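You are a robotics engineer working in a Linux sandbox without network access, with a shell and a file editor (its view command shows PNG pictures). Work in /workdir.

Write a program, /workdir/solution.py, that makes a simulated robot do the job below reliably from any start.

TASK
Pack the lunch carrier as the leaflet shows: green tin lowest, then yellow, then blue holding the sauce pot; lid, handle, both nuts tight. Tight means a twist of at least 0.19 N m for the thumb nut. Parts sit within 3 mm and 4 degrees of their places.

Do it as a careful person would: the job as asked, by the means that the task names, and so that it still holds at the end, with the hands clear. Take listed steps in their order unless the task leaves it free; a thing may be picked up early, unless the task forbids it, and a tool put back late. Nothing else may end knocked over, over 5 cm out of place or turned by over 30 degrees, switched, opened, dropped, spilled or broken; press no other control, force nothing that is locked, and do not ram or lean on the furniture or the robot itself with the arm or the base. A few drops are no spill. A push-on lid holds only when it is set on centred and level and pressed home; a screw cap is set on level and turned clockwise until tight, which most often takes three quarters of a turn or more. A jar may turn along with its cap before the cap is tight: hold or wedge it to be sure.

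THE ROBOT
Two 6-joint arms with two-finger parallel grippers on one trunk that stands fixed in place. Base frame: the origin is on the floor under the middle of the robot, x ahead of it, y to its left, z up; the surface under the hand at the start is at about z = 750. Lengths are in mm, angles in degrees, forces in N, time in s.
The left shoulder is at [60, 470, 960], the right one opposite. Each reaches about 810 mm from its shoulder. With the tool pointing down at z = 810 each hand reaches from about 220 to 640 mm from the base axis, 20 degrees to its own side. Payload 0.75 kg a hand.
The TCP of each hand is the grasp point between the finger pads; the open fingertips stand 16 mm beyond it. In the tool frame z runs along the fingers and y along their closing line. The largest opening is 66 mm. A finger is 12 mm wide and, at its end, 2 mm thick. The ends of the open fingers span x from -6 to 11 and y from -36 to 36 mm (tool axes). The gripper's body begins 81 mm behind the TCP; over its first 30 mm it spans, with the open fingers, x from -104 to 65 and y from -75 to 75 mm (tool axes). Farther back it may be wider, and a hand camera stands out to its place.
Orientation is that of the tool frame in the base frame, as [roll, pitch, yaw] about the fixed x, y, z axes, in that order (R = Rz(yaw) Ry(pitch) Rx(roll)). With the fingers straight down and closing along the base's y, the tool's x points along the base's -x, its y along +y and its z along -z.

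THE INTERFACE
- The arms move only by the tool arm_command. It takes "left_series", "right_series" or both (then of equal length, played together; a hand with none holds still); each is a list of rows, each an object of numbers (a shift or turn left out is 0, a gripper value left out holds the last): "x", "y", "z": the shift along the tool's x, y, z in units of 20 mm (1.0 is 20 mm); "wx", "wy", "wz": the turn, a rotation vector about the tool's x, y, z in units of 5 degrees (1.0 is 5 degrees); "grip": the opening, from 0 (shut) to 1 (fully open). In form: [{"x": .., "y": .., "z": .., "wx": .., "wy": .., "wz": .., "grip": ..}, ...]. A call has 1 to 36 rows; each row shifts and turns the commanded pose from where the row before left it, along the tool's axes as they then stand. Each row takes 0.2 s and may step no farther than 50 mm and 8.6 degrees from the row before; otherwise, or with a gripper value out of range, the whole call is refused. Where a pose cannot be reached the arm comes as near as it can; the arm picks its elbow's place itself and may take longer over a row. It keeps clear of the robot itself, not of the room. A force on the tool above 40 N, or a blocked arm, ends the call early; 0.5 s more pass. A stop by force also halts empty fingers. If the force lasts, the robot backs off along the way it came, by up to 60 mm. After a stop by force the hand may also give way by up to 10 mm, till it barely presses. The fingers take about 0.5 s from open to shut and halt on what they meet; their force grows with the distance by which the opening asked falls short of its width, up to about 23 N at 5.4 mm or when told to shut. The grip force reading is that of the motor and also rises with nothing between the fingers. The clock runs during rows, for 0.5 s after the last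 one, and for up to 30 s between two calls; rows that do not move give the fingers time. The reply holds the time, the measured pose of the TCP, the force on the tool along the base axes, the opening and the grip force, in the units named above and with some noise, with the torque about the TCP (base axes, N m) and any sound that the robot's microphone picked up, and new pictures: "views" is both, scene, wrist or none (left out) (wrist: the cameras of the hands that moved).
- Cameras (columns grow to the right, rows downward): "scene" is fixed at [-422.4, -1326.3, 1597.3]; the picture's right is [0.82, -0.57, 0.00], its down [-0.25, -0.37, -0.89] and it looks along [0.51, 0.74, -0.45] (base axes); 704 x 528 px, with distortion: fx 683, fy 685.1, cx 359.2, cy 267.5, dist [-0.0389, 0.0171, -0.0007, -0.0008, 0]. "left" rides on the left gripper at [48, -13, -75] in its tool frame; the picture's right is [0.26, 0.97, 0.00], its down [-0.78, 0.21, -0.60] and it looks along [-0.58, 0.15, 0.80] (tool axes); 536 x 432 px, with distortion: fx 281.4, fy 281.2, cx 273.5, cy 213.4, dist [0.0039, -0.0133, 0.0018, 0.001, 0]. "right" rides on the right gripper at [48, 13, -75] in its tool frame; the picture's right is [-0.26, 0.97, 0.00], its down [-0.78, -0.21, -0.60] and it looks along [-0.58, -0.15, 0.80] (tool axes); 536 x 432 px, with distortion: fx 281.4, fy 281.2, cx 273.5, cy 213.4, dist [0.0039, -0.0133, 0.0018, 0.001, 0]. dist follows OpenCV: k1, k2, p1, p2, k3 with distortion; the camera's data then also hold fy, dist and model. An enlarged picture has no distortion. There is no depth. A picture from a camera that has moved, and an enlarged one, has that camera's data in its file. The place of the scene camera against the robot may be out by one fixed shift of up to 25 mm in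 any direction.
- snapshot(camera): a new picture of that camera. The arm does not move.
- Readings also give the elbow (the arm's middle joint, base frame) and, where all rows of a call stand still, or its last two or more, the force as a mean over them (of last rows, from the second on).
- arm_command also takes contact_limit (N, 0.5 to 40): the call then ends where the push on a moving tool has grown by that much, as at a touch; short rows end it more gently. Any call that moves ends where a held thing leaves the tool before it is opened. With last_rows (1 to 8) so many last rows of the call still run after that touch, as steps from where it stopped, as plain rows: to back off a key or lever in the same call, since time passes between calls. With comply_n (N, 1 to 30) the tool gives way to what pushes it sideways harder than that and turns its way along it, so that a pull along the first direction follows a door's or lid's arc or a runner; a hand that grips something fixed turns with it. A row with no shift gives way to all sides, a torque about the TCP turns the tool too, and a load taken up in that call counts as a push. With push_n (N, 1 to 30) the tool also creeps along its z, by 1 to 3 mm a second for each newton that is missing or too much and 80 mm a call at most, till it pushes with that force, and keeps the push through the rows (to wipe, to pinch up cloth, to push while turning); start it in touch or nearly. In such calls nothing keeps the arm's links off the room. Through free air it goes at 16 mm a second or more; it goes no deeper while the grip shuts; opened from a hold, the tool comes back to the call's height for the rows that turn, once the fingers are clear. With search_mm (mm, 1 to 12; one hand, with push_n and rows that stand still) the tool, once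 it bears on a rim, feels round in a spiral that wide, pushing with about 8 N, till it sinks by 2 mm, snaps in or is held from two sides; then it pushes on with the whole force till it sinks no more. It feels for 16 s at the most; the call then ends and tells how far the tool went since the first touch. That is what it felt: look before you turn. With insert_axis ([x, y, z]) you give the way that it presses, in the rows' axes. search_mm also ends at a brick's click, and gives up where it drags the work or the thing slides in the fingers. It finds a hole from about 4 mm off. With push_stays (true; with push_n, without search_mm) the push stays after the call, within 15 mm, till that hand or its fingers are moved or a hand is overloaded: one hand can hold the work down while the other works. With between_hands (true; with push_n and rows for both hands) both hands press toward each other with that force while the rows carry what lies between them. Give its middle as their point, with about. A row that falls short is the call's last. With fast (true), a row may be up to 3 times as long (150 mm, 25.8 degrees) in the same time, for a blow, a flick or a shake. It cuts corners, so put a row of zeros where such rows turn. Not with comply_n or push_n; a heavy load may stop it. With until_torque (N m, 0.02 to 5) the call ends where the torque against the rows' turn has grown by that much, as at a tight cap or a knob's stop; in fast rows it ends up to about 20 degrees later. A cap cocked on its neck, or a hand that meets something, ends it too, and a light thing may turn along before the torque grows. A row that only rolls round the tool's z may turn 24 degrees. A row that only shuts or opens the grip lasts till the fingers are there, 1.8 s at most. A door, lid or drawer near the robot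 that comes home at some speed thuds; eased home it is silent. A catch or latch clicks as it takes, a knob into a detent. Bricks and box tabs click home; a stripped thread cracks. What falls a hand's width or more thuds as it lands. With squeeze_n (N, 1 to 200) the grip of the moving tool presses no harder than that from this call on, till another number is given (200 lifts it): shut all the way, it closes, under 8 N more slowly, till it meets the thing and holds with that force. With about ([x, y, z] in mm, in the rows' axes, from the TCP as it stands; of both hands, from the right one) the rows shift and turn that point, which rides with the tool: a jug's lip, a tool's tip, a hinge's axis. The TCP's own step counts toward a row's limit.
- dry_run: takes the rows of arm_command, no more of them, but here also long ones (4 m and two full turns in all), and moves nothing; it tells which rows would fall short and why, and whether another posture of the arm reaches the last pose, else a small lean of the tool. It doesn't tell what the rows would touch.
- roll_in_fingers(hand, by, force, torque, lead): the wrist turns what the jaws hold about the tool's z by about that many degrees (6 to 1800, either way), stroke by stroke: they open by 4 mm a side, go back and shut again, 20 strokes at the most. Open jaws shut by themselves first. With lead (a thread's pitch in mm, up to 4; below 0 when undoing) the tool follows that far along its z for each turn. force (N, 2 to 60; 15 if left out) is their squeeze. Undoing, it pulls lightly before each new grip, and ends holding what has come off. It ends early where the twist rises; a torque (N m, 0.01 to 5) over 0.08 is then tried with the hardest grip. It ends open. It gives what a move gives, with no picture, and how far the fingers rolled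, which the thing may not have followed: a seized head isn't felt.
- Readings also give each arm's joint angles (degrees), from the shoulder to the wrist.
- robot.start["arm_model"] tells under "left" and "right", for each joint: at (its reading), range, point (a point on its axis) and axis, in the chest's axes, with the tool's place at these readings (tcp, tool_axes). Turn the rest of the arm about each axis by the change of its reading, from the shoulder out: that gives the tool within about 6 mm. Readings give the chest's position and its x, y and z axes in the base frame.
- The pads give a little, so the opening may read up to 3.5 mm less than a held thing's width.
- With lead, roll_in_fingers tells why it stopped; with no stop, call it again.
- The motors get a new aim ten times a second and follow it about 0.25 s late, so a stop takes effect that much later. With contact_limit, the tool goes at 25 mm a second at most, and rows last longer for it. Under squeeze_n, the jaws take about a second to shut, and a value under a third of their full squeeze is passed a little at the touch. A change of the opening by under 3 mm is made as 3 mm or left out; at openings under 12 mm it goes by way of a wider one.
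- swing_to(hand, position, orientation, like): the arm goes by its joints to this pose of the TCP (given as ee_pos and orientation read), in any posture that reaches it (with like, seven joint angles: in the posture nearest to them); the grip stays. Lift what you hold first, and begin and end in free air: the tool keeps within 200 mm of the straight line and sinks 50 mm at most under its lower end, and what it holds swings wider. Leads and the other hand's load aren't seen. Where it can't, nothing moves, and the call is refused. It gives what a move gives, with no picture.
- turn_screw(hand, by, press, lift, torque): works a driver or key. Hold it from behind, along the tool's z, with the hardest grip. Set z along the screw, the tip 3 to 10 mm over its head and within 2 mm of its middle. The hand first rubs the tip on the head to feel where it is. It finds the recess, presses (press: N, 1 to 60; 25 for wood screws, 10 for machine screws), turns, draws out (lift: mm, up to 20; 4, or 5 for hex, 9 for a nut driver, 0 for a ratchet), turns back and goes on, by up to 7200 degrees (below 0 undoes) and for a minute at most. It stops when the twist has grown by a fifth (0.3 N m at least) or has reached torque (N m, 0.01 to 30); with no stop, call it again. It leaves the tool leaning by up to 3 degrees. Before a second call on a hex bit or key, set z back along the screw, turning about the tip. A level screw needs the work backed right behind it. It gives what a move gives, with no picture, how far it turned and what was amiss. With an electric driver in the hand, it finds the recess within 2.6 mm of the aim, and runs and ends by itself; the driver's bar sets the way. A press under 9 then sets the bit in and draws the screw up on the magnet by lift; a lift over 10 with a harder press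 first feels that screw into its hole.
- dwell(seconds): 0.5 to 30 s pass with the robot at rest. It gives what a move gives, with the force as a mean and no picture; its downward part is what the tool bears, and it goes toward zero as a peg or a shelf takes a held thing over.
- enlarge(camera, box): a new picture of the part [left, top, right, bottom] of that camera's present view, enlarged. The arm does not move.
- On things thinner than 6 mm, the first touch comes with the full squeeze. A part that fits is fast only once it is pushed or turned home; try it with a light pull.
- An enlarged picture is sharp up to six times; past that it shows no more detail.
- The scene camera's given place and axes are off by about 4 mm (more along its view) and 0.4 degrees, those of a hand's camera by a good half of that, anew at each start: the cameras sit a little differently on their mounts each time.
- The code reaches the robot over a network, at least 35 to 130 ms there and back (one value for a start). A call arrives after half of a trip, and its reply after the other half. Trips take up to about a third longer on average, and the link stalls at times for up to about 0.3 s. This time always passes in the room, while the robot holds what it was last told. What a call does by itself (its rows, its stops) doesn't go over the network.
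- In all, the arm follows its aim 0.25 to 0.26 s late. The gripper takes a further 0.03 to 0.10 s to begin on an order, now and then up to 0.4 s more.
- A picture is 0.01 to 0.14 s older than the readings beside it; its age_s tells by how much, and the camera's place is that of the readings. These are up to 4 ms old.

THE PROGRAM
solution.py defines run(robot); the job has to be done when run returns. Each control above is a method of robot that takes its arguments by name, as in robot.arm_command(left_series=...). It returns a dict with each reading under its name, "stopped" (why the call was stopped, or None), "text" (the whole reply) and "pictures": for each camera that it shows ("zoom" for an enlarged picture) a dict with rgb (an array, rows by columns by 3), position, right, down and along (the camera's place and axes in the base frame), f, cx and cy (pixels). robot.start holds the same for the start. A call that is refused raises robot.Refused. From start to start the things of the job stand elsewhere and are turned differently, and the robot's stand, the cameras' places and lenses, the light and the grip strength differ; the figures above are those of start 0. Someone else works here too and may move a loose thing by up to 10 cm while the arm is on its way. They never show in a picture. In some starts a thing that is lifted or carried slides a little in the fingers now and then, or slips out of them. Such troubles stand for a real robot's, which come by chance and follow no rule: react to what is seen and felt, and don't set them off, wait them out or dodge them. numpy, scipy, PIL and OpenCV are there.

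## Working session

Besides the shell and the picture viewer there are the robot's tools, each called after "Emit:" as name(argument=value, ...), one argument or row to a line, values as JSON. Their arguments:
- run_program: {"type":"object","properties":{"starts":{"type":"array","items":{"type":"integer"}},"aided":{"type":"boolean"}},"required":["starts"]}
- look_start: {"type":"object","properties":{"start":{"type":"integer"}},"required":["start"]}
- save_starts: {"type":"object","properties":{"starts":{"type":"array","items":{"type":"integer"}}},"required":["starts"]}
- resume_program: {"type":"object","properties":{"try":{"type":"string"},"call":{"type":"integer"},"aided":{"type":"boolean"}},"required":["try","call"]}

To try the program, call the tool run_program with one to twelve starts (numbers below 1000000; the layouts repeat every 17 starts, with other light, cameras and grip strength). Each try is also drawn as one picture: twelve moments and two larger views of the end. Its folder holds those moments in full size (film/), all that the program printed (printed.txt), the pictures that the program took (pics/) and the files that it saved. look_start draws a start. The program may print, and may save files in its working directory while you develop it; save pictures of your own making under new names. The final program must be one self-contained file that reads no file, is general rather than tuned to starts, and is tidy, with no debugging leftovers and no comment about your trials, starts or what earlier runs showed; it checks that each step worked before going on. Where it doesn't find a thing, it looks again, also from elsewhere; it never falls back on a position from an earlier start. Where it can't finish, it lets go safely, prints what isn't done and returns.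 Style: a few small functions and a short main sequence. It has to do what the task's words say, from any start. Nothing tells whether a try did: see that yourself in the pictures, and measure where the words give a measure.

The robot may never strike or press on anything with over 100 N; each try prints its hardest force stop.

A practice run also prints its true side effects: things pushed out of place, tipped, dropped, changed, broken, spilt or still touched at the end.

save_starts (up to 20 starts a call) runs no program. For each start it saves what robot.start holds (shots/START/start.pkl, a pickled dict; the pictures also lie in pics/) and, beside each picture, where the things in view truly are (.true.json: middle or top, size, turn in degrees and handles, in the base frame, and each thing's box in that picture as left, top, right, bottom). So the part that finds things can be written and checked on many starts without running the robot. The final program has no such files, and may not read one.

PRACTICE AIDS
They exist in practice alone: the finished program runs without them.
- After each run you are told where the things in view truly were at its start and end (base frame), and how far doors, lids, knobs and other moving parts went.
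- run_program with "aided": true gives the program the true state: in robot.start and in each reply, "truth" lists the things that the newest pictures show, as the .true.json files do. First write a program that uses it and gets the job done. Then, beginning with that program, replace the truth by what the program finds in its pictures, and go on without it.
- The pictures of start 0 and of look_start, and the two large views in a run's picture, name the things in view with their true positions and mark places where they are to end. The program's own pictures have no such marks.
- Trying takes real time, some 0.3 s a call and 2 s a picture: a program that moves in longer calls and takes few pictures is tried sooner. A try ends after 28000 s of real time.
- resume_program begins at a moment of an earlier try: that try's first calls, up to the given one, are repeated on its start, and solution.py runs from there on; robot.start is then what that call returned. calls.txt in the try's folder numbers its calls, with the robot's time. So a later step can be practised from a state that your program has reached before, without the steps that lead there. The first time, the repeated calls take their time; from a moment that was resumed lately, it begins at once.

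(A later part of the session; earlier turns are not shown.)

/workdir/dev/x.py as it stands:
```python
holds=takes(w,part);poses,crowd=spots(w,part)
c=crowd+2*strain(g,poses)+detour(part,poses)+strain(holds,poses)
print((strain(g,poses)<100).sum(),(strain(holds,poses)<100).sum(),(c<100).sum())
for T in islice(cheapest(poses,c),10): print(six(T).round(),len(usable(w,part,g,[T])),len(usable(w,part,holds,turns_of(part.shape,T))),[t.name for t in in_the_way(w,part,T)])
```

```bash
cd /workdir && cat src/g_*.py src/h_*.py src/i_*.py
```

```text
# ------------------------------------------------------------------------------- looking


def face(world, arm, centre, subjects, heights, distances, merit=lambda q, eye: 0):
    """Bring a hand's camera to where it sees much of the subjects (thing and pose) at a centre.

    heights is the range of angles above the table; merit may favour some postures or places.
    """
    cloud, bodies = world.cloud(arm), world.bodies(arm, *(thing for thing, _ in subjects))
    cloud = np.r_[cloud, cloud[cloud[:, 2] > BOARD_TOP + 200] - 120 * Z]  # a hand may come down
    subjects, choices = [(thing.shape, T) for thing, T in subjects], []
    low, high = np.transpose([(0, 360), heights, (0, 360), distances])
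    for bearing, height, roll, distance in world.dice.uniform(low, high, (3000, 4)):
        camera = pose(centre, bearing * Z) @ pose(turn=(90 + height) * Y)
        camera = camera @ pose(-distance * Z, roll * Z)
        q = arm.joints(camera @ inv(arm.gaze))
        if q is None or q[2] < 32 or q[4] < 25 or world.clearance(arm.bodies(q, OPEN), cloud) < 40:
            continue
        others = bodies + arm.bodies(q, OPEN)[:1]
        shows = sum(np.log(share_in_view(camera, s, others, subjects) + 0.01) for s in subjects)
        choices.append((shows + merit(q, camera[:3, 3]) - abs(q - arm.goal).max() / 500, q))
        if len(choices) == 70:
            break
    for _, q in sorted(choices, key=lambda choice: -choice[0])[:8]:
        path = route(world, arm, q)
        if path:
            arm.follow(path + [q])
            return arm.grip(OPEN)
    raise Trouble(f"the {arm.side} hand finds no place to look from")


def snap(world, arm, thing=None, T=None, margin=0):
    """A picture from a hand: the whole view, or enlarged on the thing if it were at T."""
    lens = world.robot.start["pictures"][arm.side]
    size = np.array(lens["rgb"].shape[1::-1])
    corner, zoom = np.zeros(2), 1
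    if thing:
        local = apply(inv(arm.where() @ arm.mount) @ T, thing.shape.skin)
        scale = lens["f"] / np.maximum(local[:, 2:], 30)
        pixels = np.clip((lens["cx"], lens["cy"]) + scale * local[:, :2], 0, size)
        zoom = np.clip((size / (np.ptp(pixels, axis=0) + 2 * margin * scale.mean())).min(), 1, 6)
        corner = np.clip((pixels.min(0) + pixels.max(0) - size / zoom) / 2, 0, size - size / zoom)
    box = np.round([*corner, *(corner + size / zoom)]).tolist()
    picture = world.robot.enlarge(camera=arm.side, box=box)["pictures"]["zoom"]
    return View(picture, arm.camera(picture), world.bodies(thing, *world.hollow(thing)))


def note(world, arm, thing, view, fit):
    """Take in a sighting, as of a thing that has moved if it does not agree with those before."""
    if not (thing.local and world.belief.accept(*view.misfit(thing, fit))):
        world.put(thing, fit.T, thing.holder)
        world.belief.accept(*view.misfit(thing, fit))
    if not thing.holder and not thing.flat:
        where = thing.where
        thing.flat = world.belief.accept(
            lambda: (where()[2, [0, 1, 3]] - (0, 0, BOARD_TOP)) / (0.001, 0.001, 0.15),
            where.index, surprise=25)
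    thing.sights += 1
    arm.sights += 1
    return True


def look(world, arm, thing, reach=12):
    """Look for a thing within some mm of where it should be; tells whether it was seen."""
    view, shape = snap(world, arm, thing, thing.where(), reach), thing.shape
    turns = [0 * Z, *(degrees * axis for degrees in (-5, 5) for axis in (X, Y, Z))]
    poses = [thing.where() @ pose(shape.middle, turn) @ pose(-shape.middle) for turn in turns]
    fit = view.find(shape, poses, reach, 2)
    return bool(fit) and note(world, arm, thing, view, fit)


def measure(world, arm, things):
    """Look at things anew from two sides at least, until their sightings agree."""
    centre, sides = apply(things[0].where(), things[0].shape.middle), []
    heights = (42, 65) if world.hollow(things[0]) else (20, 55)
    for thing in things:
        world.put(thing, thing.where(), thing.holder)
        if thing.holder is arm.other and thing.shape.small:
            look(world, arm.other, thing)

    def apart(_, eye):
        side = unit((eye - centre) * (1, 1, 0))
        return 2.5 * min([0.85] + [norm(np.cross(side, other)) for other in sides[-2:]])

    for _ in range(5):
        subjects = [(thing, thing.where()) for thing in things]
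        face(world, arm, centre - 20 * Z, subjects, heights, (240, 360), apart)
        sides.append(unit(((arm.where() @ arm.gaze)[:3, 3] - centre) * (1, 1, 0)))
        if all([look(world, arm, t) for t in things]) and all(t.sights > 1 for t in things):
            return
        arm.other.check_load()
    for thing in things:
        if thing.sights < 2:
            raise Lost(thing)


def review(world, things):
    """See that things still lie where they were."""
    things = sorted(things, key=lambda thing: thing.where()[1, 3])
    while things:
        group = [t for t in things if t.where()[1, 3] - things[0].where()[1, 3] < 200]
        things, centre = things[len(group):], np.mean([t.where()[:3, 3] for t in group], 0)
        arm = world.nearer_arm(centre)
        park(world, arm.other)
        for _ in range(2):
            if group:
                face(world, arm, centre, [(t, t.where()) for t in group], (50, 90), (340, 430))
                group = [thing for thing in group if not look(world, arm, thing)]
        if group:
            raise Lost(group[0])


# ------------------------------------------------------------------------------- finding

MAP_CORNER, MAP_SIZE, MAP_STEP = np.array([130, -680]), (680, 320), 2
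SEEN_FROM_ABOVE = {
    TIN: (Shape().circle(51, 42), None), LID: (Shape().circle(52, 8), None),
    FRAME: (Shape().circle(56, 5), None),
    HANDLE: (Shape().slab(oblong(-79, 79, 10), 6, 8).circle(4, 8, 68).circle(4, 8, -68), None),
    POT: (Shape().circle(18, 21), -25), NUT: (Shape().circle(13, 10), 50),
}


def top_view(view, height):
    """The picture as a map of the plane at that height over the board; blank where not seen."""
    y, x = np.indices(MAP_SIZE) * MAP_STEP + MAP_CORNER[::-1, None, None]
    view.T = view.where()
    pixels = view.project(np.dstack([x, y, np.full(MAP_SIZE, BOARD_TOP + height)]))
    inside = ((pixels > 0) & (pixels < view.size - 1)).all(2, keepdims=True)
    return np.where(inside, sample(view.rgb, pixels), np.nan)


def slide(image, points, values):
    """The mean agreement of a map with values at points, for each place of their origin."""
    template, corner = stencil(points / MAP_STEP, values)
    edges = [(-c, c + n - 1) for c, n in zip(corner[::-1], template.shape)]
    image = np.pad(np.nan_to_num(image).astype(np.float32), [*edges, (0, 0)])
    return cv2.matchTemplate(image, template, cv2.TM_CCORR)


def yellow_oblong(images):
    """The pose at which the board's outline best borders on less yellow surroundings."""
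    rises = np.array([np.dstack(slopes_of(image, 3)) for image in images])
    rises /= norm(rises, axis=3, keepdims=True) + 30
    rises = np.nansum(rises, 0) / (np.isfinite(rises).sum(0) + 0.5)
    fits = []
    for yaw in np.arange(-15, 15.1, 0.75):
        turn = pose(turn=yaw * Z)
        points, inward = apply(turn, BOARD.skin), apply(turn, np.cross(Z, BOARD.wires[:, 3:6]))
        _, score, _, place = cv2.minMaxLoc(slide(rises, points[:, :2], inward[:, :2]))
        fits.append((score, yaw, place))
    _, yaw, place = max(fits)
    return pose((*(MAP_CORNER + np.multiply(place, MAP_STEP)), BOARD_TOP), yaw * Z)


def find_board(views):
    """A second pass leaves out what is much duller than the board, such as the table's edge."""
    images = [np.maximum(top_view(view, 0) @ (0, 1, -0.8), 0) for view in views]
    x, y = ((yellow_oblong(images)[:2, 3] - MAP_CORNER) / MAP_STEP).astype(int)
    middles = [np.r_[0, i[max(y - 150, 0):y + 150, max(x - 40, 0):x + 40].flat] for i in images]
    return yellow_oblong([np.maximum(i, 0.65 * np.nanmedian(m)) for i, m in zip(images, middles)])


def tint(rgb):
    """Hue as the angle of a complex number, and strength of colour as its length."""
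    return rgb @ np.exp(2j * np.pi / 3 * np.arange(3)) / (rgb.max(-1) + 20)


def hunches(view, shape):
    """Places in a picture that look like the shape from above, the likeliest first."""
    outline, hue = SEEN_FROM_ABOVE[shape]
    image = top_view(view, outline.skin[0, 2])
    grain, scores = grain_of(image, 1.2), 0
    for yaw in range(0, 180, 5 if shape is HANDLE else 180):
        turn = pose(turn=yaw * Z)[:2, :2].T
        normals = -doubled(outline.wires[:, 3:5] @ turn)
        scores = np.maximum(scores, slide(grain, outline.wires[:, :2] @ turn, normals))
    colour = tint(cv2.GaussianBlur(np.nan_to_num(image), (0, 0), 3))
    if shape is not TIN:
        like = 0.5 - abs(colour) if hue is None else np.real(colour * np.exp(-1j * np.radians(hue)))
        scores = scores * np.clip(0.4 + 2 * like, 0, 1)
    peaks = np.argwhere((scores == cv2.dilate(scores, np.ones((21, 21)))) & (scores > 0.25))
    return [(scores[y, x], np.r_[MAP_CORNER + MAP_STEP * np.array([x, y]), BOARD_TOP])
            for y, x in sorted(peaks, key=lambda peak: -scores[tuple(peak)])]


def attitudes(shape, place):
    """The ways in which a thing may lie at a place."""
    if shape not in (NUT, POT):
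        return [pose(place, yaw * Z) for yaw in range(0, 180, 4)]
    turns = [0 * X, 180 * X, *np.vstack([ring(tilt, 0, count=12) for tilt in (22, 45, 90)])]
    return [pose(place + shape.middle, turn) @ pose(-shape.middle) for turn in turns]


def hue_fits(view, thing, T):
    """Whether the thing's paint has its colour: on the lugs and wall of a tin, else all over."""
    if thing.hue is None:
        return True
    points = np.r_[ring(9, 14), ring(13, 9)] if thing.shape is NUT else ring(12, 23)
    if thing.shape is TIN:
        points = np.r_[ring(7.5, 35, ROD_X), ring(7.5, 35, -ROD_X), ring(52, 15), ring(52, 30)]
    points = apply(T, points)
    colours = tint(sample(view.rgb, view.project(points)[None])[0].astype(float))
    colour = colours[view.shows(points, [(thing.shape, T)])].sum()
    return abs(np.angle(colour * np.exp(-1j * np.radians(thing.hue)), deg=True)) < 30


def identify(world, arm, wanted, place):
    """Look closely at a place for one of the wanted things, all of one shape."""
    shape = wanted[0].shape
    view = snap(world, arm, wanted[0], pose(place), 20)
    fit = view.find(shape, attitudes(shape, place), 16, 5)
    if fit and abs(apply(fit.T, shape.skin)[:, 2].min() - BOARD_TOP) < 10 + 20 / (1 + arm.sights):
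        for thing in wanted:
            if hue_fits(view, thing, fit.T):
                return note(world, arm, thing, view, fit)
    return False


def scan(world, arm, centre, shapes):
    """Look down on a part of the table for missing things of these shapes."""
    face(world, arm, centre, [(world.board, world.board_pose())], (65, 90), (370, 430))
    view = snap(world, arm)
    check_some(world, arm, 1)
    for shape in shapes:
        view.bodies, tries = world.bodies(), 0
        for score, place in hunches(view, shape) if world.missing(shape) else []:
            beside = abs(apply(inv(world.board_pose()), place)[:2]) - BOARD_HALF
            near = norm(place - centre) < 330 and (beside.max() < 70 or not world.board.local)
            likely = score > (0.3 if shape in (NUT, POT) else 0.45) + 0.03 * tries
            shows = view.shows(place + ring(shape.size / 2, 8)).mean() > 0.8
            if world.missing(shape) and near and likely and shows and tries < 3:
                identify(world, arm, world.missing(shape), place)
                tries += 1
    return view


def search(world, around=None):
    """Scan the board, from ever new places, until all things are found."""
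    first = 0 if around is None else apply(inv(world.board_pose()), around)[1]
    for along in [first, *sorted((-330, -120, 120, 330), key=lambda y: abs(y - first))] * 3:
        if not world.missing():
            return
        centre = apply(world.board_pose(), (0, along, 0))
        arm = world.nearer_arm(centre)
        park(world, arm.other)
        scan(world, arm, centre, SEEN_FROM_ABOVE)
    if world.missing():
        raise Trouble("cannot find: " + ", ".join(thing.name for thing in world.missing()))


def check_some(world, arm, count):
    """Look at some of the large known things in view, to learn how the camera truly stands."""
    camera = arm.where() @ arm.gaze
    ranked = []
    for thing in world.things:
        if thing.local and not thing.shape.small:
            subject = thing.shape, thing.where()
            share = share_in_view(camera, subject, world.bodies(thing))
            ranked.append((share - norm(camera[:3, 3] - subject[1][:3, 3]) / 1500, thing))
    for rank, thing in sorted(ranked, key=lambda item: -item[0])[:count]:
        if rank > 0.45:
            look(world, arm, thing, 12 + 40 / (1 + arm.sights / 3))


def calibrate(world, arm):
    """Look at the things from postures as unlike as can be."""
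    large = [thing for thing in world.things if thing.shape in (TIN, LID, FRAME)]
    near = sorted(large, key=lambda thing: norm(thing.where()[:3, 3] - arm.shoulder))[:3]
    visited = [arm.goal]
    for thing in near + near[1::-1]:
        T = thing.where()
        face(world, arm, apply(T, thing.shape.middle), [(thing, T)], (30, 85), (200, 330),
             lambda q, _: min(norm((q - p) / [60, 60, 80, 60, 50, 120]) for p in visited))
        visited.append(arm.goal)
        check_some(world, arm, 2)
    park(world, arm)


def survey(world):
    """Find the board and all things, and learn the errors of both arms."""
    views = []
    for arm in world.arms:
        park(world, arm)
        arm.realign()
    for arm in world.arms:
        for y in (340, 110):
            centre = apply(world.board_pose(), (0, -y * arm.sign, 0))
            views.append(scan(world, arm, centre, (TIN, FRAME, LID)))
        park(world, arm)
    world.put(world.board, find_board(views))
    search(world)
    for arm in world.arms:
        park(world, arm.other)
        calibrate(world, arm)
    world.put(world.board, find_board(views))
    first, second = world.parts[6:]
    if first.where()[1, 3] > second.where()[1, 3]:
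        first.__dict__, second.__dict__ = second.__dict__, first.__dict__
    return True


# ------------------------------------------------------------------------------ planning

ROD_REACH = 556  # from a shoulder, with the hand upright over the end of a rod
Hold = namedtuple("Hold", "arm grasp worth place roll", defaults=(0, None, None))


@lru_cache(None)
def grasps(shape, leans=(0, 15, 30, 44)):
    """Tool poses in a thing's own frame, the most upright ones first."""
    if shape is TIN:
        bearings = [b for b in range(0, 360, 15) if 40 < b % 180 < 140]
        holds = [(apply(pose(turn=b * Z), (51, 0, 35)), b + 90) for b in bearings]
    elif shape is FRAME:
        holds = [((x, 0, 125), yaw) for x in (ROD_X, -ROD_X) for yaw in (90, 70, 110)]
    elif shape is LID:
        holds = [((66, 0, 14.5), 0), ((-66, 0, 14.5), 0)]
    elif shape is HANDLE:
        holds = [((0, 0, 36), 0)]
    else:
        holds = [((0, 0, 11 if shape is NUT else 20), yaw) for yaw in range(0, 180, 15)]
    pad = pose(PAD, 180 * X)
    return [pose(point, (yaw + flip) * Z) @ pose(turn=turn * Y) @ inv(pad) for lean in leans
            for turn, (point, yaw), flip in product({lean, -lean}, holds, (0, 180))]


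def opening_for(shape):
    return GRIP_WIDTH[shape] + {NUT: 9, POT: 14}.get(shape, 20)


def room_for(world, arm, shape, tool, height, cloud):
    """The room (mm) left to a hand that comes straight down from a height to a pose."""
    hand, room = hand_shape(round(opening_for(shape))), 12
    for h in np.linspace(height, 0, 2 + int(height / 60)):
        q = arm.joints(raised(tool, h))
        if q is None or room < SPARE:
            return 0
        bodies = [(hand, raised(tool, h)), (FOREARM, arm.links(q)[2])]
        stretch = (UPPER + FORE) * (1 - np.cos(np.radians(q[2] - BEND) / 2)) / 3
        room = min(room, stretch, world.clearance(bodies, cloud, False), *q - LOWEST, *HIGHEST - q)
    return room


def all_holds(world, thing):
    return [Hold(arm, grasp) for arm in world.arms for grasp in grasps(thing.shape)]


def usable(world, thing, holds, places, height=LIFT, spare=SPARE):
    """Those of the holds that serve with the thing at any of the places, the best first."""
    cloud, found = world.cloud(thing, *world.arms), []
    for (arm, grasp, worth, _, old_roll), T in product(holds, places):
        room = room_for(world, arm, thing.shape, T @ grasp, height, cloud)
        if room >= spare:
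            roll = arm.solve(T @ grasp)[5]
            twist = 0 if old_roll is None else abs(roll - old_roll)
            worth -= 40 / room + angle(grasp[:3, 2], -Z) / 15 + (twist / 110) ** 2
            found.append(Hold(arm, grasp, worth, T, roll))
    return sorted(found, key=lambda hold: -hold.worth)


def standing(thing):
    """The pose by which to take a thing.  A small round one rights itself when it is set down."""
    T = thing.where()
    return swung(T, T[:3, 2], Z, apply(T, thing.shape.middle)) if thing.shape.small else T


def takes(world, thing):
    """The holds by which a thing can be taken from where it lies, the best first."""
    T, up = standing(thing), thing.where()[:3, 2]
    square = [hold for hold in all_holds(world, thing) if abs((T @ hold.grasp)[:3, 1] @ up) < 0.16]
    return usable(world, thing, square, [T])


def footprint(shape, poses):
    """The centres and radii of circles that cover the shape at each of the poses."""
    along = np.array([0] if shape.small else [0, -66, -44, -22, 22, 44, 66])
    radii = np.where(along == 0, max(shape.skin[:, 1].max(), 15), 15)
    return poses[..., None, :2, 3] + along[:, None] * poses[..., None, :2, 0], radii


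def overlap(shape, poses, other, T):
    """At which poses a shape would be too near another for the fingers."""
    (a, radii), (b, other_radii) = footprint(shape, poses), footprint(other, T)
    gaps = norm(a[..., None, :] - b, axis=-1) - radii[:, None] - other_radii
    return gaps.min((-1, -2)) < 18


@lru_cache(None)
def board_grid(shape):
    yaws = range(0, 360, 360 if shape.small else 15)
    grid = product(range(-88, 89, 8), range(-400, 401, 16), yaws)
    poses = np.array([pose((x, y, 0), yaw * Z) for x, y, yaw in grid])
    centres, radii = footprint(shape, poses)
    return poses[(abs(centres) + 0.6 * radii[:, None] < BOARD_HALF - (8, 25)).all((1, 2))]


def turns_of(shape, T):
    """A round thing may be set down turned any way."""
    return [T @ pose(turn=yaw * Z) for yaw in range(0, 360, 30 if shape.small else 360)]


def spots(world, thing):
    """Poses for a thing all over the board, and how many other things are in the way of each."""
    poses = world.board_pose() @ board_grid(thing.shape)
    if thing is not world.frame:
        poses = poses[~overlap(thing.shape, poses, FRAME, world.frame.where())]
    others = world.bodies(thing, *world.arms, *world.stacked())
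    return poses, sum(overlap(thing.shape, poses, *other) for other in others)


def in_the_way(world, thing, T):
    others = [other for other in world.loose() if other is not thing]
    return [other for other in others if overlap(thing.shape, T, other.shape, other.where())]


def reach(arm, poses):
    return norm(poses[..., :2, 3] - apply(arm.seat(), arm.shoulder)[:2], axis=-1)


def strain(holds, poses):
    """A cost for how far an arm must lean or stretch to hold a thing at each of the poses."""
    costs = np.full(len(poses), np.inf)
    for arm, grasp, *_ in holds:
        wrists = poses[:, :3] @ grasp @ (0, 0, -HAND, 1) + LIFT * Z
        span = norm(wrists - apply(arm.seat(), arm.shoulder), axis=1)
        cost = angle(grasp[:3, 2], -Z) / 40 + np.maximum(span - 560, 0) / 60 + 100 * (span > 592)
        costs = np.minimum(costs, cost)
    return costs


def detour(thing, poses):
    """A cost for how far a thing has to be carried and turned."""
    T = thing.where()
    turn = 1 - poses[:, :3, 0] @ T[:3, 0]
    return norm(poses[:, :3, 3] - T[:3, 3], axis=1) / 400 + turn / 2


def cheapest(poses, costs):
    """Poses by rising cost, leaving out those very like one given before."""
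    costs = np.array(costs, float)
    while costs.min() < 100:
        T = poses[costs.argmin()]
        yield T
        costs[norm(apply(T, 60 * X) - poses[:, :3] @ (60, 0, 0, 1), axis=1) < 22] += 0.5
        costs[(poses == T).all((1, 2))] = np.inf


def moves(world, thing, cost, suits=lambda T: True):
    """Holds that move a thing to spots that suit, cheapest first, each with what lies there."""
    holds = takes(world, thing)
    poses, crowd = spots(world, thing)
    for T in islice(cheapest(poses, cost(poses, crowd) + detour(thing, poses) + strain(holds, poses)), 60):
        blockers, turns = in_the_way(world, thing, T), turns_of(thing.shape, T)
        some = holds[::len(holds) * len(turns) // 500 + 1]
        with world.imagining(blockers):
            found = suits(T) and usable(world, thing, some, turns)
        if found:
            yield found[0], blockers


def rods_in_reach(world, poses, spare):
    ends = [poses @ pose(x * X) for x in (ROD_X, -ROD_X)]
    nearer = np.min([[reach(arm, T) for T in ends] for arm in world.arms], 0)
    return nearer.max(0) < ROD_REACH - spare
```

```bash
cd /workdir && cat src/j_*.py src/k_*.py
```

```text
# ------------------------------------------------------------------------------ handling


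def go_to(world, arm, T):
    q = arm.joints(T)
    if q is None:
        raise Trouble(f"out of the {arm.side} arm's reach")
    travel(world, arm, q)
    arm.check_load()


def trim(arm, miss, across, along):
    """Ease the tool on until it misses by no more than so many mm across and in height.

    miss gives the sideways misses and, last, that in height.  The wrist, which has little
    friction, makes up for the former, and the shoulder for the latter.
    """
    for attempt in range(20):
        error, patience = miss(arm.q), 1.05 ** attempt
        level = abs(error[-1]) < along * patience
        if level and abs(error[:-1]).max() < across * patience:
            return
        J = np.transpose([(miss(arm.q + joint / 10) - error) * 10 for joint in np.eye(6)])
        step, wrist = DIP * (0 if level else -0.85 * error[-1] / J[-1, 1]), J[:-1, 3:]
        step[3:] = inv(wrist.T @ wrist + 0.1 * np.eye(3)) @ -wrist.T @ (error + J @ step)[:-1]
        arm.ease(np.clip(step, -2, 2))
        arm.check_load()
    raise Trouble(f"the {arm.side} hand does not get to its place")


def come_down(arm, T):
    """Bring the empty fingers down to a pose."""
    arm.glide(raised(T, 20), 6)
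    arm.glide(raised(T, 1), 4, learn=0)
    trim(arm, lambda q: apply(arm.tool(q) - T, 10 * Z), 1, 1.3)


def approach(world, thing, hold):
    """Take a last look at a thing and bring the open fingers down round it."""
    arm, planned = hold.arm, standing(thing) @ hold.grasp
    arm.grip(opening_for(thing.shape))
    go_to(world, arm, raised(planned, LIFT))
    if not look(world, arm, thing):
        raise Lost(thing)
    tool = standing(thing) @ hold.grasp
    if norm(six(inv(planned) @ tool)) > 8:
        raise Trouble(f"the {thing.name} has moved")
    come_down(arm, tool)
    return tool


def pick(world, thing, hold):
    """Grip a thing and lift it."""
    arm = hold.arm
    park(world, arm.other)
    tool = approach(world, thing, hold)
    arm.grip(0)
    arm.load = thing
    world.put(thing, thing.where(), arm)
    arm.check_load()
    arm.glide(raised(tool, 25))
    arm.glide(raised(tool, LIFT))
    arm.check_load()


def release(world, arm, thing, holder=None):
    arm.load = None
    world.put(thing, thing.where(), holder)
    arm.grip(opening_for(thing.shape))


def set_down(world, arm, tool):
    """Bring the tool to a pose at which its load stands on the board, and let go."""
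    thing = arm.load
    go_to(world, arm, raised(tool, LIFT))
    arm.glide(raised(tool, 15))
    arm.glide(raised(tool, -1), 3, learn=0)
    arm.check_load()
    release(world, arm, thing)
    arm.glide(raised(tool, LIFT), 8)
    T = thing.where()
    T = swung(T, T[:3, 2], Z, apply(T, thing.shape.middle))
    world.put(thing, raised(T, BOARD_TOP - T[2, 3]))
    if not look(world, arm, thing):
        raise Lost(thing)


def shift(world, thing, cost, suits=lambda T: True):
    """Take a step toward having a thing at the cheapest spot on the board that suits.

    That is to move it there, or first to move away what lies there.  False if neither can be done.
    """
    def elsewhere(poses, crowd):
        taken = [(thing.shape, hold.place), (FRAME, world.site)]
        return 100 * (crowd + sum(overlap(blockers[0].shape, poses, *other) for other in taken))

    for hold, blockers in moves(world, thing, cost, suits):
        if not blockers:
            review(world, [t for t in world.loose() if norm((t.where() - hold.place)[:2, 3]) < 200])
            pick(world, thing, hold)
            set_down(world, hold.arm, hold.place @ hold.grasp)
            return True
        if shift(world, blockers[0], elsewhere):
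            return True
    return False


# ------------------------------------------------------------------------------- the job

SEATS = {"green tin": 6.3, "yellow tin": 44.4, "blue tin": 82.5, "sauce pot": 12.4,
         "lid": 120.6, "handle": 140.6, "nut": 149}  # heights over the foot of the part's base
RING_TOP = 20
HOVER = 30
STROKE = 310  # by which the wrist turns a nut at a time
PITCH = 1
THREAD = 5.3  # left to go after the stroke that starts a nut
TORQUE = 0.26  # N m, well over the 0.19 asked for


def seats(world, part):
    """The poses in its base at which a part may end.  The first nut takes the rod on the right."""
    place = SEATS[part.name] * Z
    if part.shape is NUT:
        taken = [nut.local()[0, 3] for nut in world.stacked()[6:] if nut is not part]
        place -= np.copysign(ROD_X, [*taken, world.frame.where()[1, 0]][0]) * X
    return [pose(place, yaw * Z) for yaw in range(0, 360, 60 if part.shape is POT else 180)]


def entry_height(part):
    """How far above its seat a part meets the rods, or the pot its ring."""
    return (RING_TOP if part.shape is POT else ROD_TOP) - SEATS[part.name] - HOLE_FOOT[part.shape]


@contextmanager
def foreseeing(world, site, part):
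    """Plan for a while as if the frame stood at a site and it were this part's turn."""
    before = [(thing, thing.local, thing.holder) for thing in world.things]
    world.frame.local = Guess(site.copy)
    for earlier in world.parts[:world.parts.index(part)]:
        if earlier in world.loose():
            earlier.local, earlier.holder = Guess(seats(world, earlier)[0].copy), world.base(earlier)
    yield
    for thing, local, holder in before:
        thing.local, thing.holder = local, holder


def fitting(world, part, holds):
    """Those of the holds by which a part can be put in its place, the best first."""
    goals = [world.base(part).where() @ seat for seat in seats(world, part)]
    upright = [h for h in holds if part.shape is not NUT or angle(h.grasp[:3, 2], -Z) < 1]
    return usable(world, part, upright, goals, entry_height(part) + HOVER)


def direct_holds(world, part):
    """The holds that take a part from where it lies straight to its place."""
    return fitting(world, part, takes(world, part)) if part.flat or not part.shape.small else []


def relay(world, part, site):
    """Take a step toward having a part where a direct hold brings it to the frame at a site."""
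    def cost(poses, crowd):
        return crowd + 2 * strain(gives, poses) + 100 * overlap(part.shape, poses, FRAME, site)

    def suits(T):
        with foreseeing(world, site, part):
            return usable(world, part, gives, [T], spare=2 * SPARE)

    with foreseeing(world, site, part):
        gives = fitting(world, part, all_holds(world, part))
    return shift(world, part, cost, suits)


def choose_site(world):
    """Choose where the frame is to stand, so that each rod can be reached from straight above."""
    def cost(poses, crowd):
        farther = np.max([reach(arm, poses) for arm in world.arms], 0)
        return 100 * ~rods_in_reach(world, poses, 6) + crowd + farther / 150

    review(world, world.things)
    world.site = world.frame.where()
    if rods_in_reach(world, world.site, 0):
        return True
    for hold, _ in moves(world, world.frame, cost):
        world.site = hold.place
        return True
    raise Trouble("no place for the frame within reach")


def prepare(world, part):
    """Move a low part now if the packed frame would later be in the way of getting it."""
    with foreseeing(world, world.site, part):
        ready = direct_holds(world, part) and not overlap(part.shape, part.where(), FRAME, world.site)
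    return ready or not relay(world, part, world.site)


def place_frame(world):
    """Take a step toward having the frame at its site; tells whether it is there now."""
    def cost(poses, _):
        off = norm((poses - world.site)[:, :2] * (ROD_X, 0, 0, 1), axis=(1, 2))
        return 100 * ~rods_in_reach(world, poses, 5) + off / 8

    if rods_in_reach(world, world.frame.where(), 0):
        return True
    if not shift(world, world.frame, cost):
        raise Trouble("no place for the frame within reach")
    return False


def tool_for(world, part, seat, height):
    """The tool pose that holds a part at a height above its seat."""
    return world.base(part).where() @ raised(seat, height) @ inv(part.local())


def off_seat(world, part, seat):
    """How far a part is beside its seat, how far above it, and how much it is tilted."""
    T = inv(world.base(part).where() @ seat) @ part.where()
    points = np.outer((1, -1), X) * ROD_X * (not part.shape.small)
    return norm((apply(T, points) - points)[:, :2], axis=1).max(), T[2, 3], angle(T[:3, 2], Z)


def line_up(world, arm, part, seat):
    """Hold a part so that a dip of the shoulder alone will take its holes onto the rods."""
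    entry = entry_height(part)
    arm.glide(tool_for(world, part, seat, entry + HOVER - 5))
    measure(world, arm.other, [part, world.base(part)])
    holes = np.outer((1, -1), X) * ROD_X * (not part.shape.small) + HOLE_FOOT[part.shape] * Z
    dip = DIP * np.degrees(1 / reach(arm, part.where()))

    def miss(q):
        ends = apply(world.base(part).where() @ raised(seat, entry), holes)
        now, then = (apply(arm.tool(p) @ part.local(), holes) - ends for p in (q, q + dip))
        landing = now + (then - now) * now[:, 2:] / (now - then)[:, 2:]
        return np.r_[landing[:, :2].flat, now[:, 2].min() - 6]

    tool = tool_for(world, part, seat, entry)
    arm.glide(arm.tool(arm.line(tool, tool, 1)[0] - 18 * dip), learn=0)
    for within in (1, 0.3):
        trim(arm, miss, within, 2.5)
        look(world, arm.other, part)
        off_seat(world, part, seat)
    return dip


def jiggle(arm, size):
    """Move the tool to and fro by its wrist, so that its load drops into place."""
    star = arm.sway(ring(size, 0, count=7)[np.arange(8) * 3 % 7, :2])
    arm.follow([*(arm.goal + star.repeat(2, axis=0)), arm.goal], learn=0)


def seated(world, arm, part, seat):
    """Whether the part, which this hand has just let go, is seen to be in its place."""
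    if not (part.shape.small and look(world, arm, part)):
        measure(world, arm.other, [part, world.base(part)])
    limits = (4, 3, 3.5) if part.shape.small else (2.6, 1.5, 1.7)
    return np.less(off_seat(world, part, seat), limits).all()


def settle(world, arm, part, seat):
    """Shake a part into its seat and let go."""
    for size in (2, 3, 4, 5):
        arm.grip(0)
        jiggle(arm, size)
        release(world, arm, part, world.base(part))
        if seated(world, arm, part, seat):
            return arm.glide(raised(arm.tool(arm.goal), entry_height(part) + HOVER), 8)
    raise Trouble(f"the {part.name} does not sit right")


def slide_on(world, arm, part, seat):
    """Thread a part on the rods, see that they have gone in, and let it down along them."""
    entry = entry_height(part)
    for _ in range(5):
        dip = line_up(world, arm, part, seat)
        for _ in range(2):
            arm.ease(dip * max(0, off_seat(world, part, seat)[1] - entry + 10))
        seen = look(world, arm if part.shape.small else arm.other, part)
        _, start, tilt = off_seat(world, part, seat)
        if seen and start + min(part.shape.size, ROD_X) * np.radians(tilt) < entry - 4:
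            for height in np.linspace(start, min(start, 8), int(abs(start) / 30) + 2)[1:]:
                arm.glide(tool_for(world, part, seat, height), 4, learn=0.6)
            arm.glide(tool_for(world, part, seat, -5), 3, learn=0)
            return settle(world, arm, part, seat)
    raise Trouble(f"the {part.name} does not go in")


def wound_back(arm, T, grasp):
    """The turn about a nut's axis, at pose T, that leaves the wrist a full stroke to go."""
    return pose(turn=(arm.sign * arm.solve(T @ grasp)[5] + STROKE / 2) * Z)


def start_nut(world, arm, nut, seat):
    """Press a nut on the end of its rod and turn it until it sinks onto the thread."""
    entry = entry_height(nut)
    for _ in range(5):
        dip = line_up(world, arm, nut, seat)
        arm.ease(dip * (off_seat(world, nut, seat)[1] - entry + 9))
        arm.roll(STROKE / 2, dip)
        arm.check_load()
        look(world, arm, nut)
        beside, height, _ = off_seat(world, nut, seat)
        if beside < 9 and height < entry - 4:
            release(world, arm, nut, world.frame)
        arm.glide(raised(arm.tool(arm.goal), LIFT))
        if not arm.load:
            return
        arm.roll(-STROKE / 2)
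    raise Trouble("the nut does not go on its rod")


def fit_part(world, part):
    """Take one step toward having the part in its place; tells whether it is there now."""
    if part in world.stacked():
        return refit(world, part)
    if not (world.stacked() or place_frame(world)):
        return False
    for hold in direct_holds(world, part):
        seat = inv(world.base(part).where()) @ hold.place
        if part.shape is NUT:
            seat = seat @ wound_back(hold.arm, hold.place, hold.grasp)
        pick(world, part, hold)
        go_to(world, hold.arm, tool_for(world, part, seat, entry_height(part) + HOVER))
        (start_nut if part.shape is NUT else slide_on)(world, hold.arm, part, seat)
        return True
    if not relay(world, part, world.frame.where()):
        raise Trouble(f"no way to bring the {part.name} to the frame")
    return False


def refit(world, part):
    """Go back to a part that is on the frame but has not been seen to sit right."""
    for hold in takes(world, part)[:part.shape is not NUT]:
        seat = max(seats(world, part), key=lambda T: T[:3, 0] @ part.local()[:3, 0])
        park(world, hold.arm.other)
        approach(world, part, hold)
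        settle(world, hold.arm, part, seat)
    return True


def on_thread(world, nut):
    """Set the guess of a nut's height by how far it has been turned."""
    height = SEATS["nut"] + max(0, THREAD - PITCH * nut.turned / 360)
    T = world.frame.where() @ pose((*nut.local()[:2, 3], height))
    world.put(nut, T, world.frame, (6, 6, 0.4, 0.7, 0.7, 15))


def reach_for(world, arm, nut):
    """Bring the fingers round a nut on its rod, ready for a stroke."""
    grasp = grasps(NUT)[0]
    on_thread(world, nut)
    approach(world, nut, Hold(arm, wound_back(arm, nut.where(), grasp) @ grasp))


def stroke(world, arm, nut):
    """Turn a nut on by one stroke, or until it is tight, and wind back; tells how far it went."""
    arm.grip(0)
    if abs(arm.width + 1.5 - GRIP_WIDTH[NUT]) > 2.5:
        raise Trouble("the fingers have missed the nut")
    lead = DIP * np.degrees(PITCH * STROKE / 360 / reach(arm, nut.where()))
    arm.roll(STROKE / 2, lead, until_torque=TORQUE)
    turn = arm.sign * arm.goal[5] + STROKE / 2
    nut.turned += turn
    arm.grip(opening_for(NUT))
    arm.roll(-STROKE / 2, learn=0.5)
    on_thread(world, nut)
    look(world, arm, nut)
    trim(arm, lambda q: apply(arm.tool(q) - nut.where() @ grasps(NUT)[0], PAD), 1.3, 1.5)
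    return turn


def run_down(world, nut):
    """Turn a nut nearly home.  Tight too early, it would lever up the other end of the lid."""
    arm = world.nearer_arm(nut.where()[:3, 3])
    park(world, arm.other)
    reach_for(world, arm, nut)
    while PITCH * nut.turned / 360 < THREAD - 1.4 and stroke(world, arm, nut) > STROKE - 5:
        pass
    arm.glide(raised(arm.tool(arm.goal), LIFT))
    return True


@contextmanager
def carrier_held(world, arm, nut):
    """Grip the carrier by a lug for a while, below the sweep of a hand that turns the nut."""
    lid = world.parts[4]
    holds = [Hold(arm, grasp) for grasp in grasps(LID, (45, 60, 75, 88))]
    for hold in usable(world, lid, holds, [raised(lid.where(), h) for h in (-22, -60)], 0):
        tool = hold.place @ hold.grasp
        x, y, z = apply(inv(nut.where()) @ tool, hand_shape(OPEN).skin).T
        clear = (np.hypot(x, y) > np.minimum(25 + 0.8 * z, 125)).all()
        if clear and arm.joints(tool @ pose(-LIFT * Z)) is not None:
            break
    else:
        raise Trouble("no way to hold the carrier")
    arm.grip(opening_for(LID))
    go_to(world, arm, tool @ pose(-LIFT * Z))
    arm.glide(tool @ pose(-20 * Z))
    arm.glide(tool, 4, learn=0)
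    trim(arm, lambda q: apply(arm.tool(q) - tool, PAD), 1.5, 3)
    arm.grip(0)
    try:
        if arm.width < GRIP_WIDTH[LID] / 2:
            raise Lost(world.frame)
        yield
    finally:
        arm.grip(opening_for(LID))
        arm.glide(tool @ pose(-LIFT * Z))


def tighten(world, nut):
    """Turn a nut until, with a fresh grip, it stops the wrist almost at once."""
    arm = world.nearer_arm(nut.where()[:3, 3])
    park(world, arm)
    measure(world, arm.other, [world.parts[4], world.frame])
    with carrier_held(world, arm.other, nut):
        reach_for(world, arm, nut)
        tight = any(stroke(world, arm, nut) < 30 for _ in range(5))
        arm.glide(raised(arm.tool(arm.goal), LIFT))
    return tight
```

```bash
cd /workdir && cat src/l_*.py; cat dev/mock.py dev/mockall.sh dev/log.py dev/dbg.py
```

```text
# ---------------------------------------------------------------- when something goes wrong


def put_aside(world, arm):
    """Set what a hand holds down at the nearest free spot."""
    thing = arm.load
    poses, crowd = spots(world, thing)
    hold = Hold(arm, inv(thing.local()), roll=arm.q[5])
    for T in islice(cheapest(poses, 100 * crowd + detour(thing, poses)), 300):
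        for move in usable(world, thing, [hold], turns_of(thing.shape, T)):
            return set_down(world, arm, move.place @ move.grasp)
    raise Trouble(f"no room to set down the {thing.name}")


def back_off(world, arm):
    """Open a hand that holds no load, and lift it clear of the rods and of what is round it."""
    if not arm.load and arm.opening == 0:
        arm.grip(min(OPEN, arm.width + 12))
    height = LIFT
    if arm.load and norm((arm.load.where() - world.frame.where())[:2, 3]) < 100:
        height = BOARD_TOP + ROD_TOP + HOVER - arm.load.where()[2, 3]
    if arm.opening != OPEN and arm.reading[2, 3] < BOARD_TOP + 230:
        arm.follow([lifted(arm, arm.goal, h) for h in np.arange(4, max(height, 5), 4)])


def find_carrier(world):
    """Find the frame again by the uppermost large part on it."""
    top = [part for part in world.stacked() if not part.shape.small][-1]
    T = top.where()
    for arm in world.arms * 2:
        park(world, arm.other)
        face(world, arm, T[:3, 3], [(top, T)], (45, 80), (300, 360))
        view = snap(world, arm, top, T, 60)
        view.bodies = world.bodies(*world.things)
        fit = view.find(top.shape, [T @ pose(turn=a * Z) for a in range(-60, 61, 4)], 100, 5)
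        if fit:
            world.put(world.frame, fit.T @ inv(top.local()))
            return measure(world, arm, [top, world.frame])
    raise Trouble("cannot find the carrier")


def find_again(world, thing):
    """Look for a lost thing: on the frame, if it may have fallen there, and then on the board."""
    if world.stacked() and thing in (world.frame, *world.stacked()):
        return find_carrier(world)
    place = thing.where()[:3, 3]
    if thing.holder and thing in world.parts and norm(place - world.frame.where()[:3, 3]) < 250:
        world.put(thing, world.base(thing).where() @ seats(world, thing)[0], world.base(thing))
        with suppress(Trouble):
            return review(world, [thing])
    thing.local = thing.holder = None
    return search(world, place)


def recover(world, trouble):
    """Get the hands free and clear, and find again what was lost."""
    lost = trouble.thing if isinstance(trouble, Lost) and trouble.thing.local else None
    for arm in world.arms:
        if arm.load and not arm.holds_load():
            arm.load = None
        back_off(world, arm)
    for thing in world.things:
        if thing.holder in world.arms and thing.holder.load:
            park(world, thing.holder.other)
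            put_aside(world, thing.holder)
        elif thing.holder in world.arms:
            find_again(world, thing)
    if lost and (lost in world.loose() or lost in world.stacked()):
        find_again(world, lost)
    search(world)


def persist(world, step, *arguments):
    """Repeat a step until it tells that it is done, recovering from what goes wrong."""
    trouble = None
    for _ in range(10):
        try:
            if trouble:
                recover(world, trouble)
            trouble = None
            if step(world, *arguments):
                return True
        except (Trouble, world.robot.Refused) as error:
            trouble = error
            print(error)
    return False


def withdraw(world):
    for arm in world.arms:
        park(world, arm)
    return True


def run(robot):
    world = World(robot)
    *parts, first, second = world.parts
    steps = [("find the parts", survey), ("choose a place for the frame", choose_site),
             *((f"lay the {part.name} ready", prepare, part) for part in world.parts[3:]),
             *((f"put on the {part.name}", fit_part, part) for part in parts),
             ("put on the first nut", fit_part, first), ("run it down", run_down, first),
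             ("put on the second nut", fit_part, second), ("run it down", run_down, second),
             ("tighten the second nut", tighten, second), ("tighten the first nut", tighten, first)]
    while steps and persist(world, *steps[0][1:]):
        steps.pop(0)
    if steps:
        print("Not done: " + "; ".join(name for name, *_ in steps))
        with suppress(Trouble):
            recover(world, None)
    persist(world, withdraw)
import sys; sys.path.insert(0,'/workdir/dev')
from mocklib import *
jig=float(os.environ.get('JIG',0))
for s in map(int,sys.argv[1:]):
    rng=np.random.default_rng(s);t0=time.time();st=pickle.load(open(f'/workdir/shots/{s%17}/start.pkl','rb'));w=World(type('R',(),{'start':st}));out.clear()
    TT=layout(s%17);b=[t for t in TT if 'bamboo' in t['name']][0];w.put(w.board,pose([*b['centre'][:2],758],(b['yaw']+90)*Z))
    for a in w.arms: w.belief.x[a.errors[12:15]]=rng.normal(0,5,3)*(s>16)
    for t in TT:
        for th in w.missing():
            if t['name'].replace(' food','').endswith(th.name) and 'pitcher' not in t['name']:
                T=pose(t['centre'],t['tilt']*np.sign(t['centre'][0]-b['centre'][0])*Y)@pose(-t['size'][2]/2*Z,t['yaw']*Z);w.put(th,T);look(w,0,th);break
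    if jig:
        th=w.things[rng.integers(9)]
        for _ in range(50):
            T=pose(np.r_[rng.uniform(-jig,jig,2),0])@th.where()
            if not in_the_way(w,th,T) and abs(T[0,3]-b['centre'][0])<115: w.put(th,T);look(w,0,th);break
    try:
        for a in w.arms: park(w,a)
        f,g=w.parts[6:]
        if f.where()[1,3]>g.where()[1,3]: f.__dict__,g.__dict__=g.__dict__,f.__dict__
        choose_site(w)
        for part in w.parts[3:]:
            for k in range(8):
                if prepare(w,part): break
            else: raise Trouble('too many')
        for part in w.parts:
            for k in range(8):
                if fit_part(w,part): break
            else: raise Trouble('too many')
        for n in w.parts[:5:-1]: tighten(w,n)
        withdraw(w)
    except Trouble as e:
        import traceback
        out.append('!!! %s %s'%(e,[f.name for f in traceback.extract_tb(e.__traceback__)][1:]))
        if 'no way to bring' in str(e):
            tb=e.__traceback__
            while tb.tb_next: tb=tb.tb_next
            g=fitting(w,part,all_holds(w,part));sm=lambda hs:sorted({h.arm.side[0]+'%d'%angle(h.grasp[:3,2],-Z) for h in hs})
            out.append('at %s takes %s gives %s'%(six(part.where()).round(),sm(takes(w,part)),sm(g)))
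            if os.environ.get('X'): exec(open('/workdir/dev/x.py').read())
    print(s,len(out),' '.join(out),'| %.0fs'%(time.time()-t0),flush=True)
cd /workdir; export OMP_NUM_THREADS=1 OPENBLAS_NUM_THREADS=1
echo "$@" | tr ' ' '\n' | xargs -P2 -n1 python dev/mock.py 2>&1 | sort -n
import pickle, time, os, sys
np.set_printoptions(precision=2,suppress=True,linewidth=200)
cv2.setNumThreads(1)
try:
    import threadpoolctl; threadpoolctl.threadpool_limits(1)
except Exception: pass
class Log:
    def __init__(s,robot): s.r=robot;s.start=robot.start;s.Refused=robot.Refused;s.f=open('log.pkl','wb');s.n=0;s.t=0;s.dump('start',{},robot.start)
    def dump(s,name,kw,r):
        pickle.dump((s.n,name,kw,{k:(v if k!='pictures' else {c:{a:(b if a!='rgb' else cv2.imencode('.jpg',b,[1,97,cv2.IMWRITE_JPEG_SAMPLING_FACTOR,cv2.IMWRITE_JPEG_SAMPLING_FACTOR_444])[1]) for a,b in p.items()} for c,p in v.items()}) for k,v in r.items()}),s.f);s.f.flush()
    def __getattr__(s,name):
        def call(**kw):
            r=getattr(s.r,name)(**kw);s.n+=1;s.t=r.get('time_s',s.t);s.last=r;s.dump(name,kw,r)
            return r
        return call
import traceback
DBG=open('dbg.txt','w');G={}
def D(*a):
    r=G.get('r');print('%4d %6.0f'%(r.n,r.t) if r else '',*a,file=DBG,flush=True)
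def truth_of(thing):
    T=thing.where();c=apply(T,(0,0,{TIN:21.3,LID:10,HANDLE:22.7,FRAME:81,NUT:7,POT:11.5}[thing.shape]))
    tt=[t for t in getattr(G['r'],'last',{}).get('truth') or [] if t['name'].replace(' food','').endswith(thing.name) and 'pitcher' not in t['name']]
    if not tt: return ''
    t=min(tt,key=lambda t:norm(c-t['centre']))
    yaw=np.degrees(np.arctan2(T[1,0],T[0,0]))
    return 'err %s yaw %.1f tilt %.1f/%s z %s'%((c-t['centre']).round(1),(yaw-t['yaw']+90)%180-90 if not thing.shape.small else 0,angle(T[:3,2],Z),t['tilt'],t['foot_top_z'])
def draw(v,sh,T,k=1):
    im=cv2.resize(v.rgb,None,fx=k,fy=k,interpolation=cv2.INTER_CUBIC)
    try: _,P,U,N=v.outline(sh,T)
    except Trouble: return im
    d,w=v.match(U,N,2)
    for u,n,dd,ww in zip(U,N,d,w):
        t=np.array([n[1],-n[0]])*1.5;f=lambda p:tuple(int(x) for x in ((p+.5)*k-.5)*16)
        cv2.line(im,f(u-t),f(u+t),(0,255,255) if ww>0 and abs(dd)<1 else (255,0,255),1,cv2.LINE_AA,4)
    return im
os.makedirs('fits',exist_ok=True)
def wrap(name,before=None,after=None,owner=None):
    f=getattr(owner,name) if owner else globals().get(name)
    if f is None: return
    def g(*a,**k):
        if before: before(*a,**k)
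        try: r=f(*a,**k)
        except Trouble as e:
            if not hasattr(e,'told'): e.told=1;D('!!',name,e)
            raise
        if after: after(r,*a,**k)
        return r
    setattr(owner,name,g) if owner else globals().__setitem__(name,g)
def fit_after(r,v,sh,T): G.setdefault('fits',[]).append(r)
def find_before(v,sh,poses,*a,**k): G['fits']=[]
def find_after(r,v,sh,poses,*a,**k):
    b=r or max(G['fits'],key=lambda f:f.share,default=None)
    cv2.imwrite('fits/%04d%s.jpg'%(G['r'].n,'' if r else '_no'),draw(v,sh,b.T if b else poses[0])[...,::-1],[1,85])
    nm=lambda sh:([k for k,s in globals().items() if s is sh]+[o for o in range(70) if hand_shape(o) is sh])[0];C=inv(v.T)
    with open('sights.pkl','ab') as f: pickle.dump((G['r'].n,nm(sh),v.T,C@poses[0],b and (C@b.T,b.share),[(nm(s),C@T) for s,T in v.bodies]),f)
    if not r: D('  no fit',[k for k,s in globals().items() if s is sh][0],poses[0][:3,3].round(),b and '%.2f/%d'%(b.share,b.count))
wrap('fit',None,fit_after,View);wrap('find',find_before,find_after,View)
def note_after(r,w,a,t,v,f): D('  saw',t.name,a.side[0],'%.2f/%d'%(f.share,f.count),'n',t.sights,'flat' if t.flat else '',t.where()[:3,3].round(1),truth_of(t))
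wrap('note',None,note_after)
def checkpoint(w,tag=''):
    b=w.belief;cov=cho_solve(b.equations()[0],np.eye(len(b.x))[:,:48])[:48]
    ref=lambda h:None if h is None else 'frame' if h is w.frame else 'blue' if h is w.parts[2] else h.side
    S=dict(site=w.site,n=G['r'].n,x=b.x[:48],cov=cov,start=G['start'],board=w.board.local and w.board.where(),
      things=[(t.local and t.local(),ref(t.holder),{k:v for k,v in vars(t).items() if k not in ('local','holder','shape')}) for t in w.things],
      arms=[({k:getattr(a,k) for k in ('aim','goal','way','bias','opening','sights','q','reading','width')},a.load and w.things.index(a.load)) for a in w.arms])
    pickle.dump(S,open('cp_%d.pkl'%G['r'].n,'wb'));D('== checkpoint',tag,'cpu %.0f'%time.process_time(),'unknowns',len(b.x))
def restore(robot,path):
    S=pickle.load(open(path,'rb'));robot.start=G['start']=S['start'];robot.n=S['n'];w=World(robot);b=w.belief
    info=inv(S['cov'])-np.diag(b.sigma**-2);e,V=np.linalg.eigh(info);e=np.maximum(e,1e-6);A=np.sqrt(e)[:,None]*V.T
    m=np.linalg.solve(A.T@A,inv(S['cov'])@S['x']);b.x[:48]=S['x'];b.facts.append([lambda:A@(b.x[:48]-m),np.arange(48),A])
    w.put(w.board,S['board']);w.site=S.get('site')
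    for a,(d,l) in zip(w.arms,S['arms']): vars(a).update(d);a.load=None if l is None else w.things[l]
    for t,(T,h,d) in zip(w.things,S['things']):
        vars(t).update(d);t.holder={None:None,'frame':w.frame,'blue':w.parts[2],'left':w.arms[0],'right':w.arms[1]}[h]
        t.local=None if T is None else b.near(T,np.repeat((1,.5) if t.sights else (15,15),3))
    return w
wrap('choose_site',lambda w:checkpoint(w,'choose_site'),lambda r,w:D('SITE',six(w.site).round()))
wrap('fit_part',lambda w,p:checkpoint(w,'fit_part '+p.name))
for _n in ('slide_on','start_nut'): wrap(_n,lambda w,a,p,*r,_n=_n:checkpoint(w,_n+' '+p.name))
for _n in ('run_down','tighten'): wrap(_n,lambda w,p,_n=_n:checkpoint(w,_n+' '+p.name))
def roll_after(r,a,to,*x,**k):
    L=G['r'].last;D(' roll',a.side[0],'q6 %.0f'%(a.q[5]*a.sign),apply(a.reading,PAD).round(1),'w',a.width,'F',L.get(a.side+'_contact_force'),'Mz',L.get(a.side+'_torque')[2])
wrap('roll',None,roll_after,Arm)
wrap('pick',lambda w,t,m:D('PICK',t.name,m.arm.side,'lean %.0f'%angle(m.grasp[:3,2],-Z),six(m.grasp)[:3].round(),'->',six(m.place).round()),lambda r,w,t,m:D(' held',m.arm.width))
wrap('trim',lambda *a,**k:G.__setitem__('n0',G['r'].n),lambda r,a,m,*x,**k:D(' trimmed in',G['r'].n-G['n0'],m(a.q).round(1),'w',a.width))
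wrap('off_seat',None,lambda r,w,p,s:D(' off_seat',p.name,np.round(r,1)))
wrap('scan',lambda w,a,c,s:D('SCAN',a.side,c.round()))
wrap('release',lambda w,a,*h:D(' let go',a.width))
wrap('recover',lambda w,e:checkpoint(w,'RECOVER %s'%e))
for _n in ('face','travel','measure','shift','plan_fitting','set_down','line_up','lower','search'): wrap(_n)
wrap('send',owner=Arm)
wrap('survey',None,lambda r,w:D('SURVEYED board',six(w.board.where()).round(1),*['\n   '+str(w.belief.x[a.errors].round(1)) for a in w.arms]))
wrap('__init__',lambda w,r:G.update(w=w),owner=World)
_run=run
def run(robot):
    fresh=len(robot.start.get('pictures') or {})>2;robot=G['r']=Log(robot);G['start']=robot.start
    try:
        if fresh: return _run(robot)
        globals()['robot']=robot;exec(open('/workdir/dev/resume.py').read(),globals())
    except Exception: D(traceback.format_exc());print(traceback.format_exc()[-120:])
    finally: checkpoint(G['w'],'END')
MOV=open('mov.txt','w')
def follow_after(r,a,path,*x,**k): print(G['r'].n,a.side[0],len(path),'goal',a.goal.round(1),'miss',(a.q-a.goal).round(2),'bias',a.bias.round(2),'way',a.way.astype(int),'tcp',(a.where()-a.tool(a.goal))[:3,3].round(1),file=MOV,flush=True)
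wrap('follow',None,follow_after,Arm)
```

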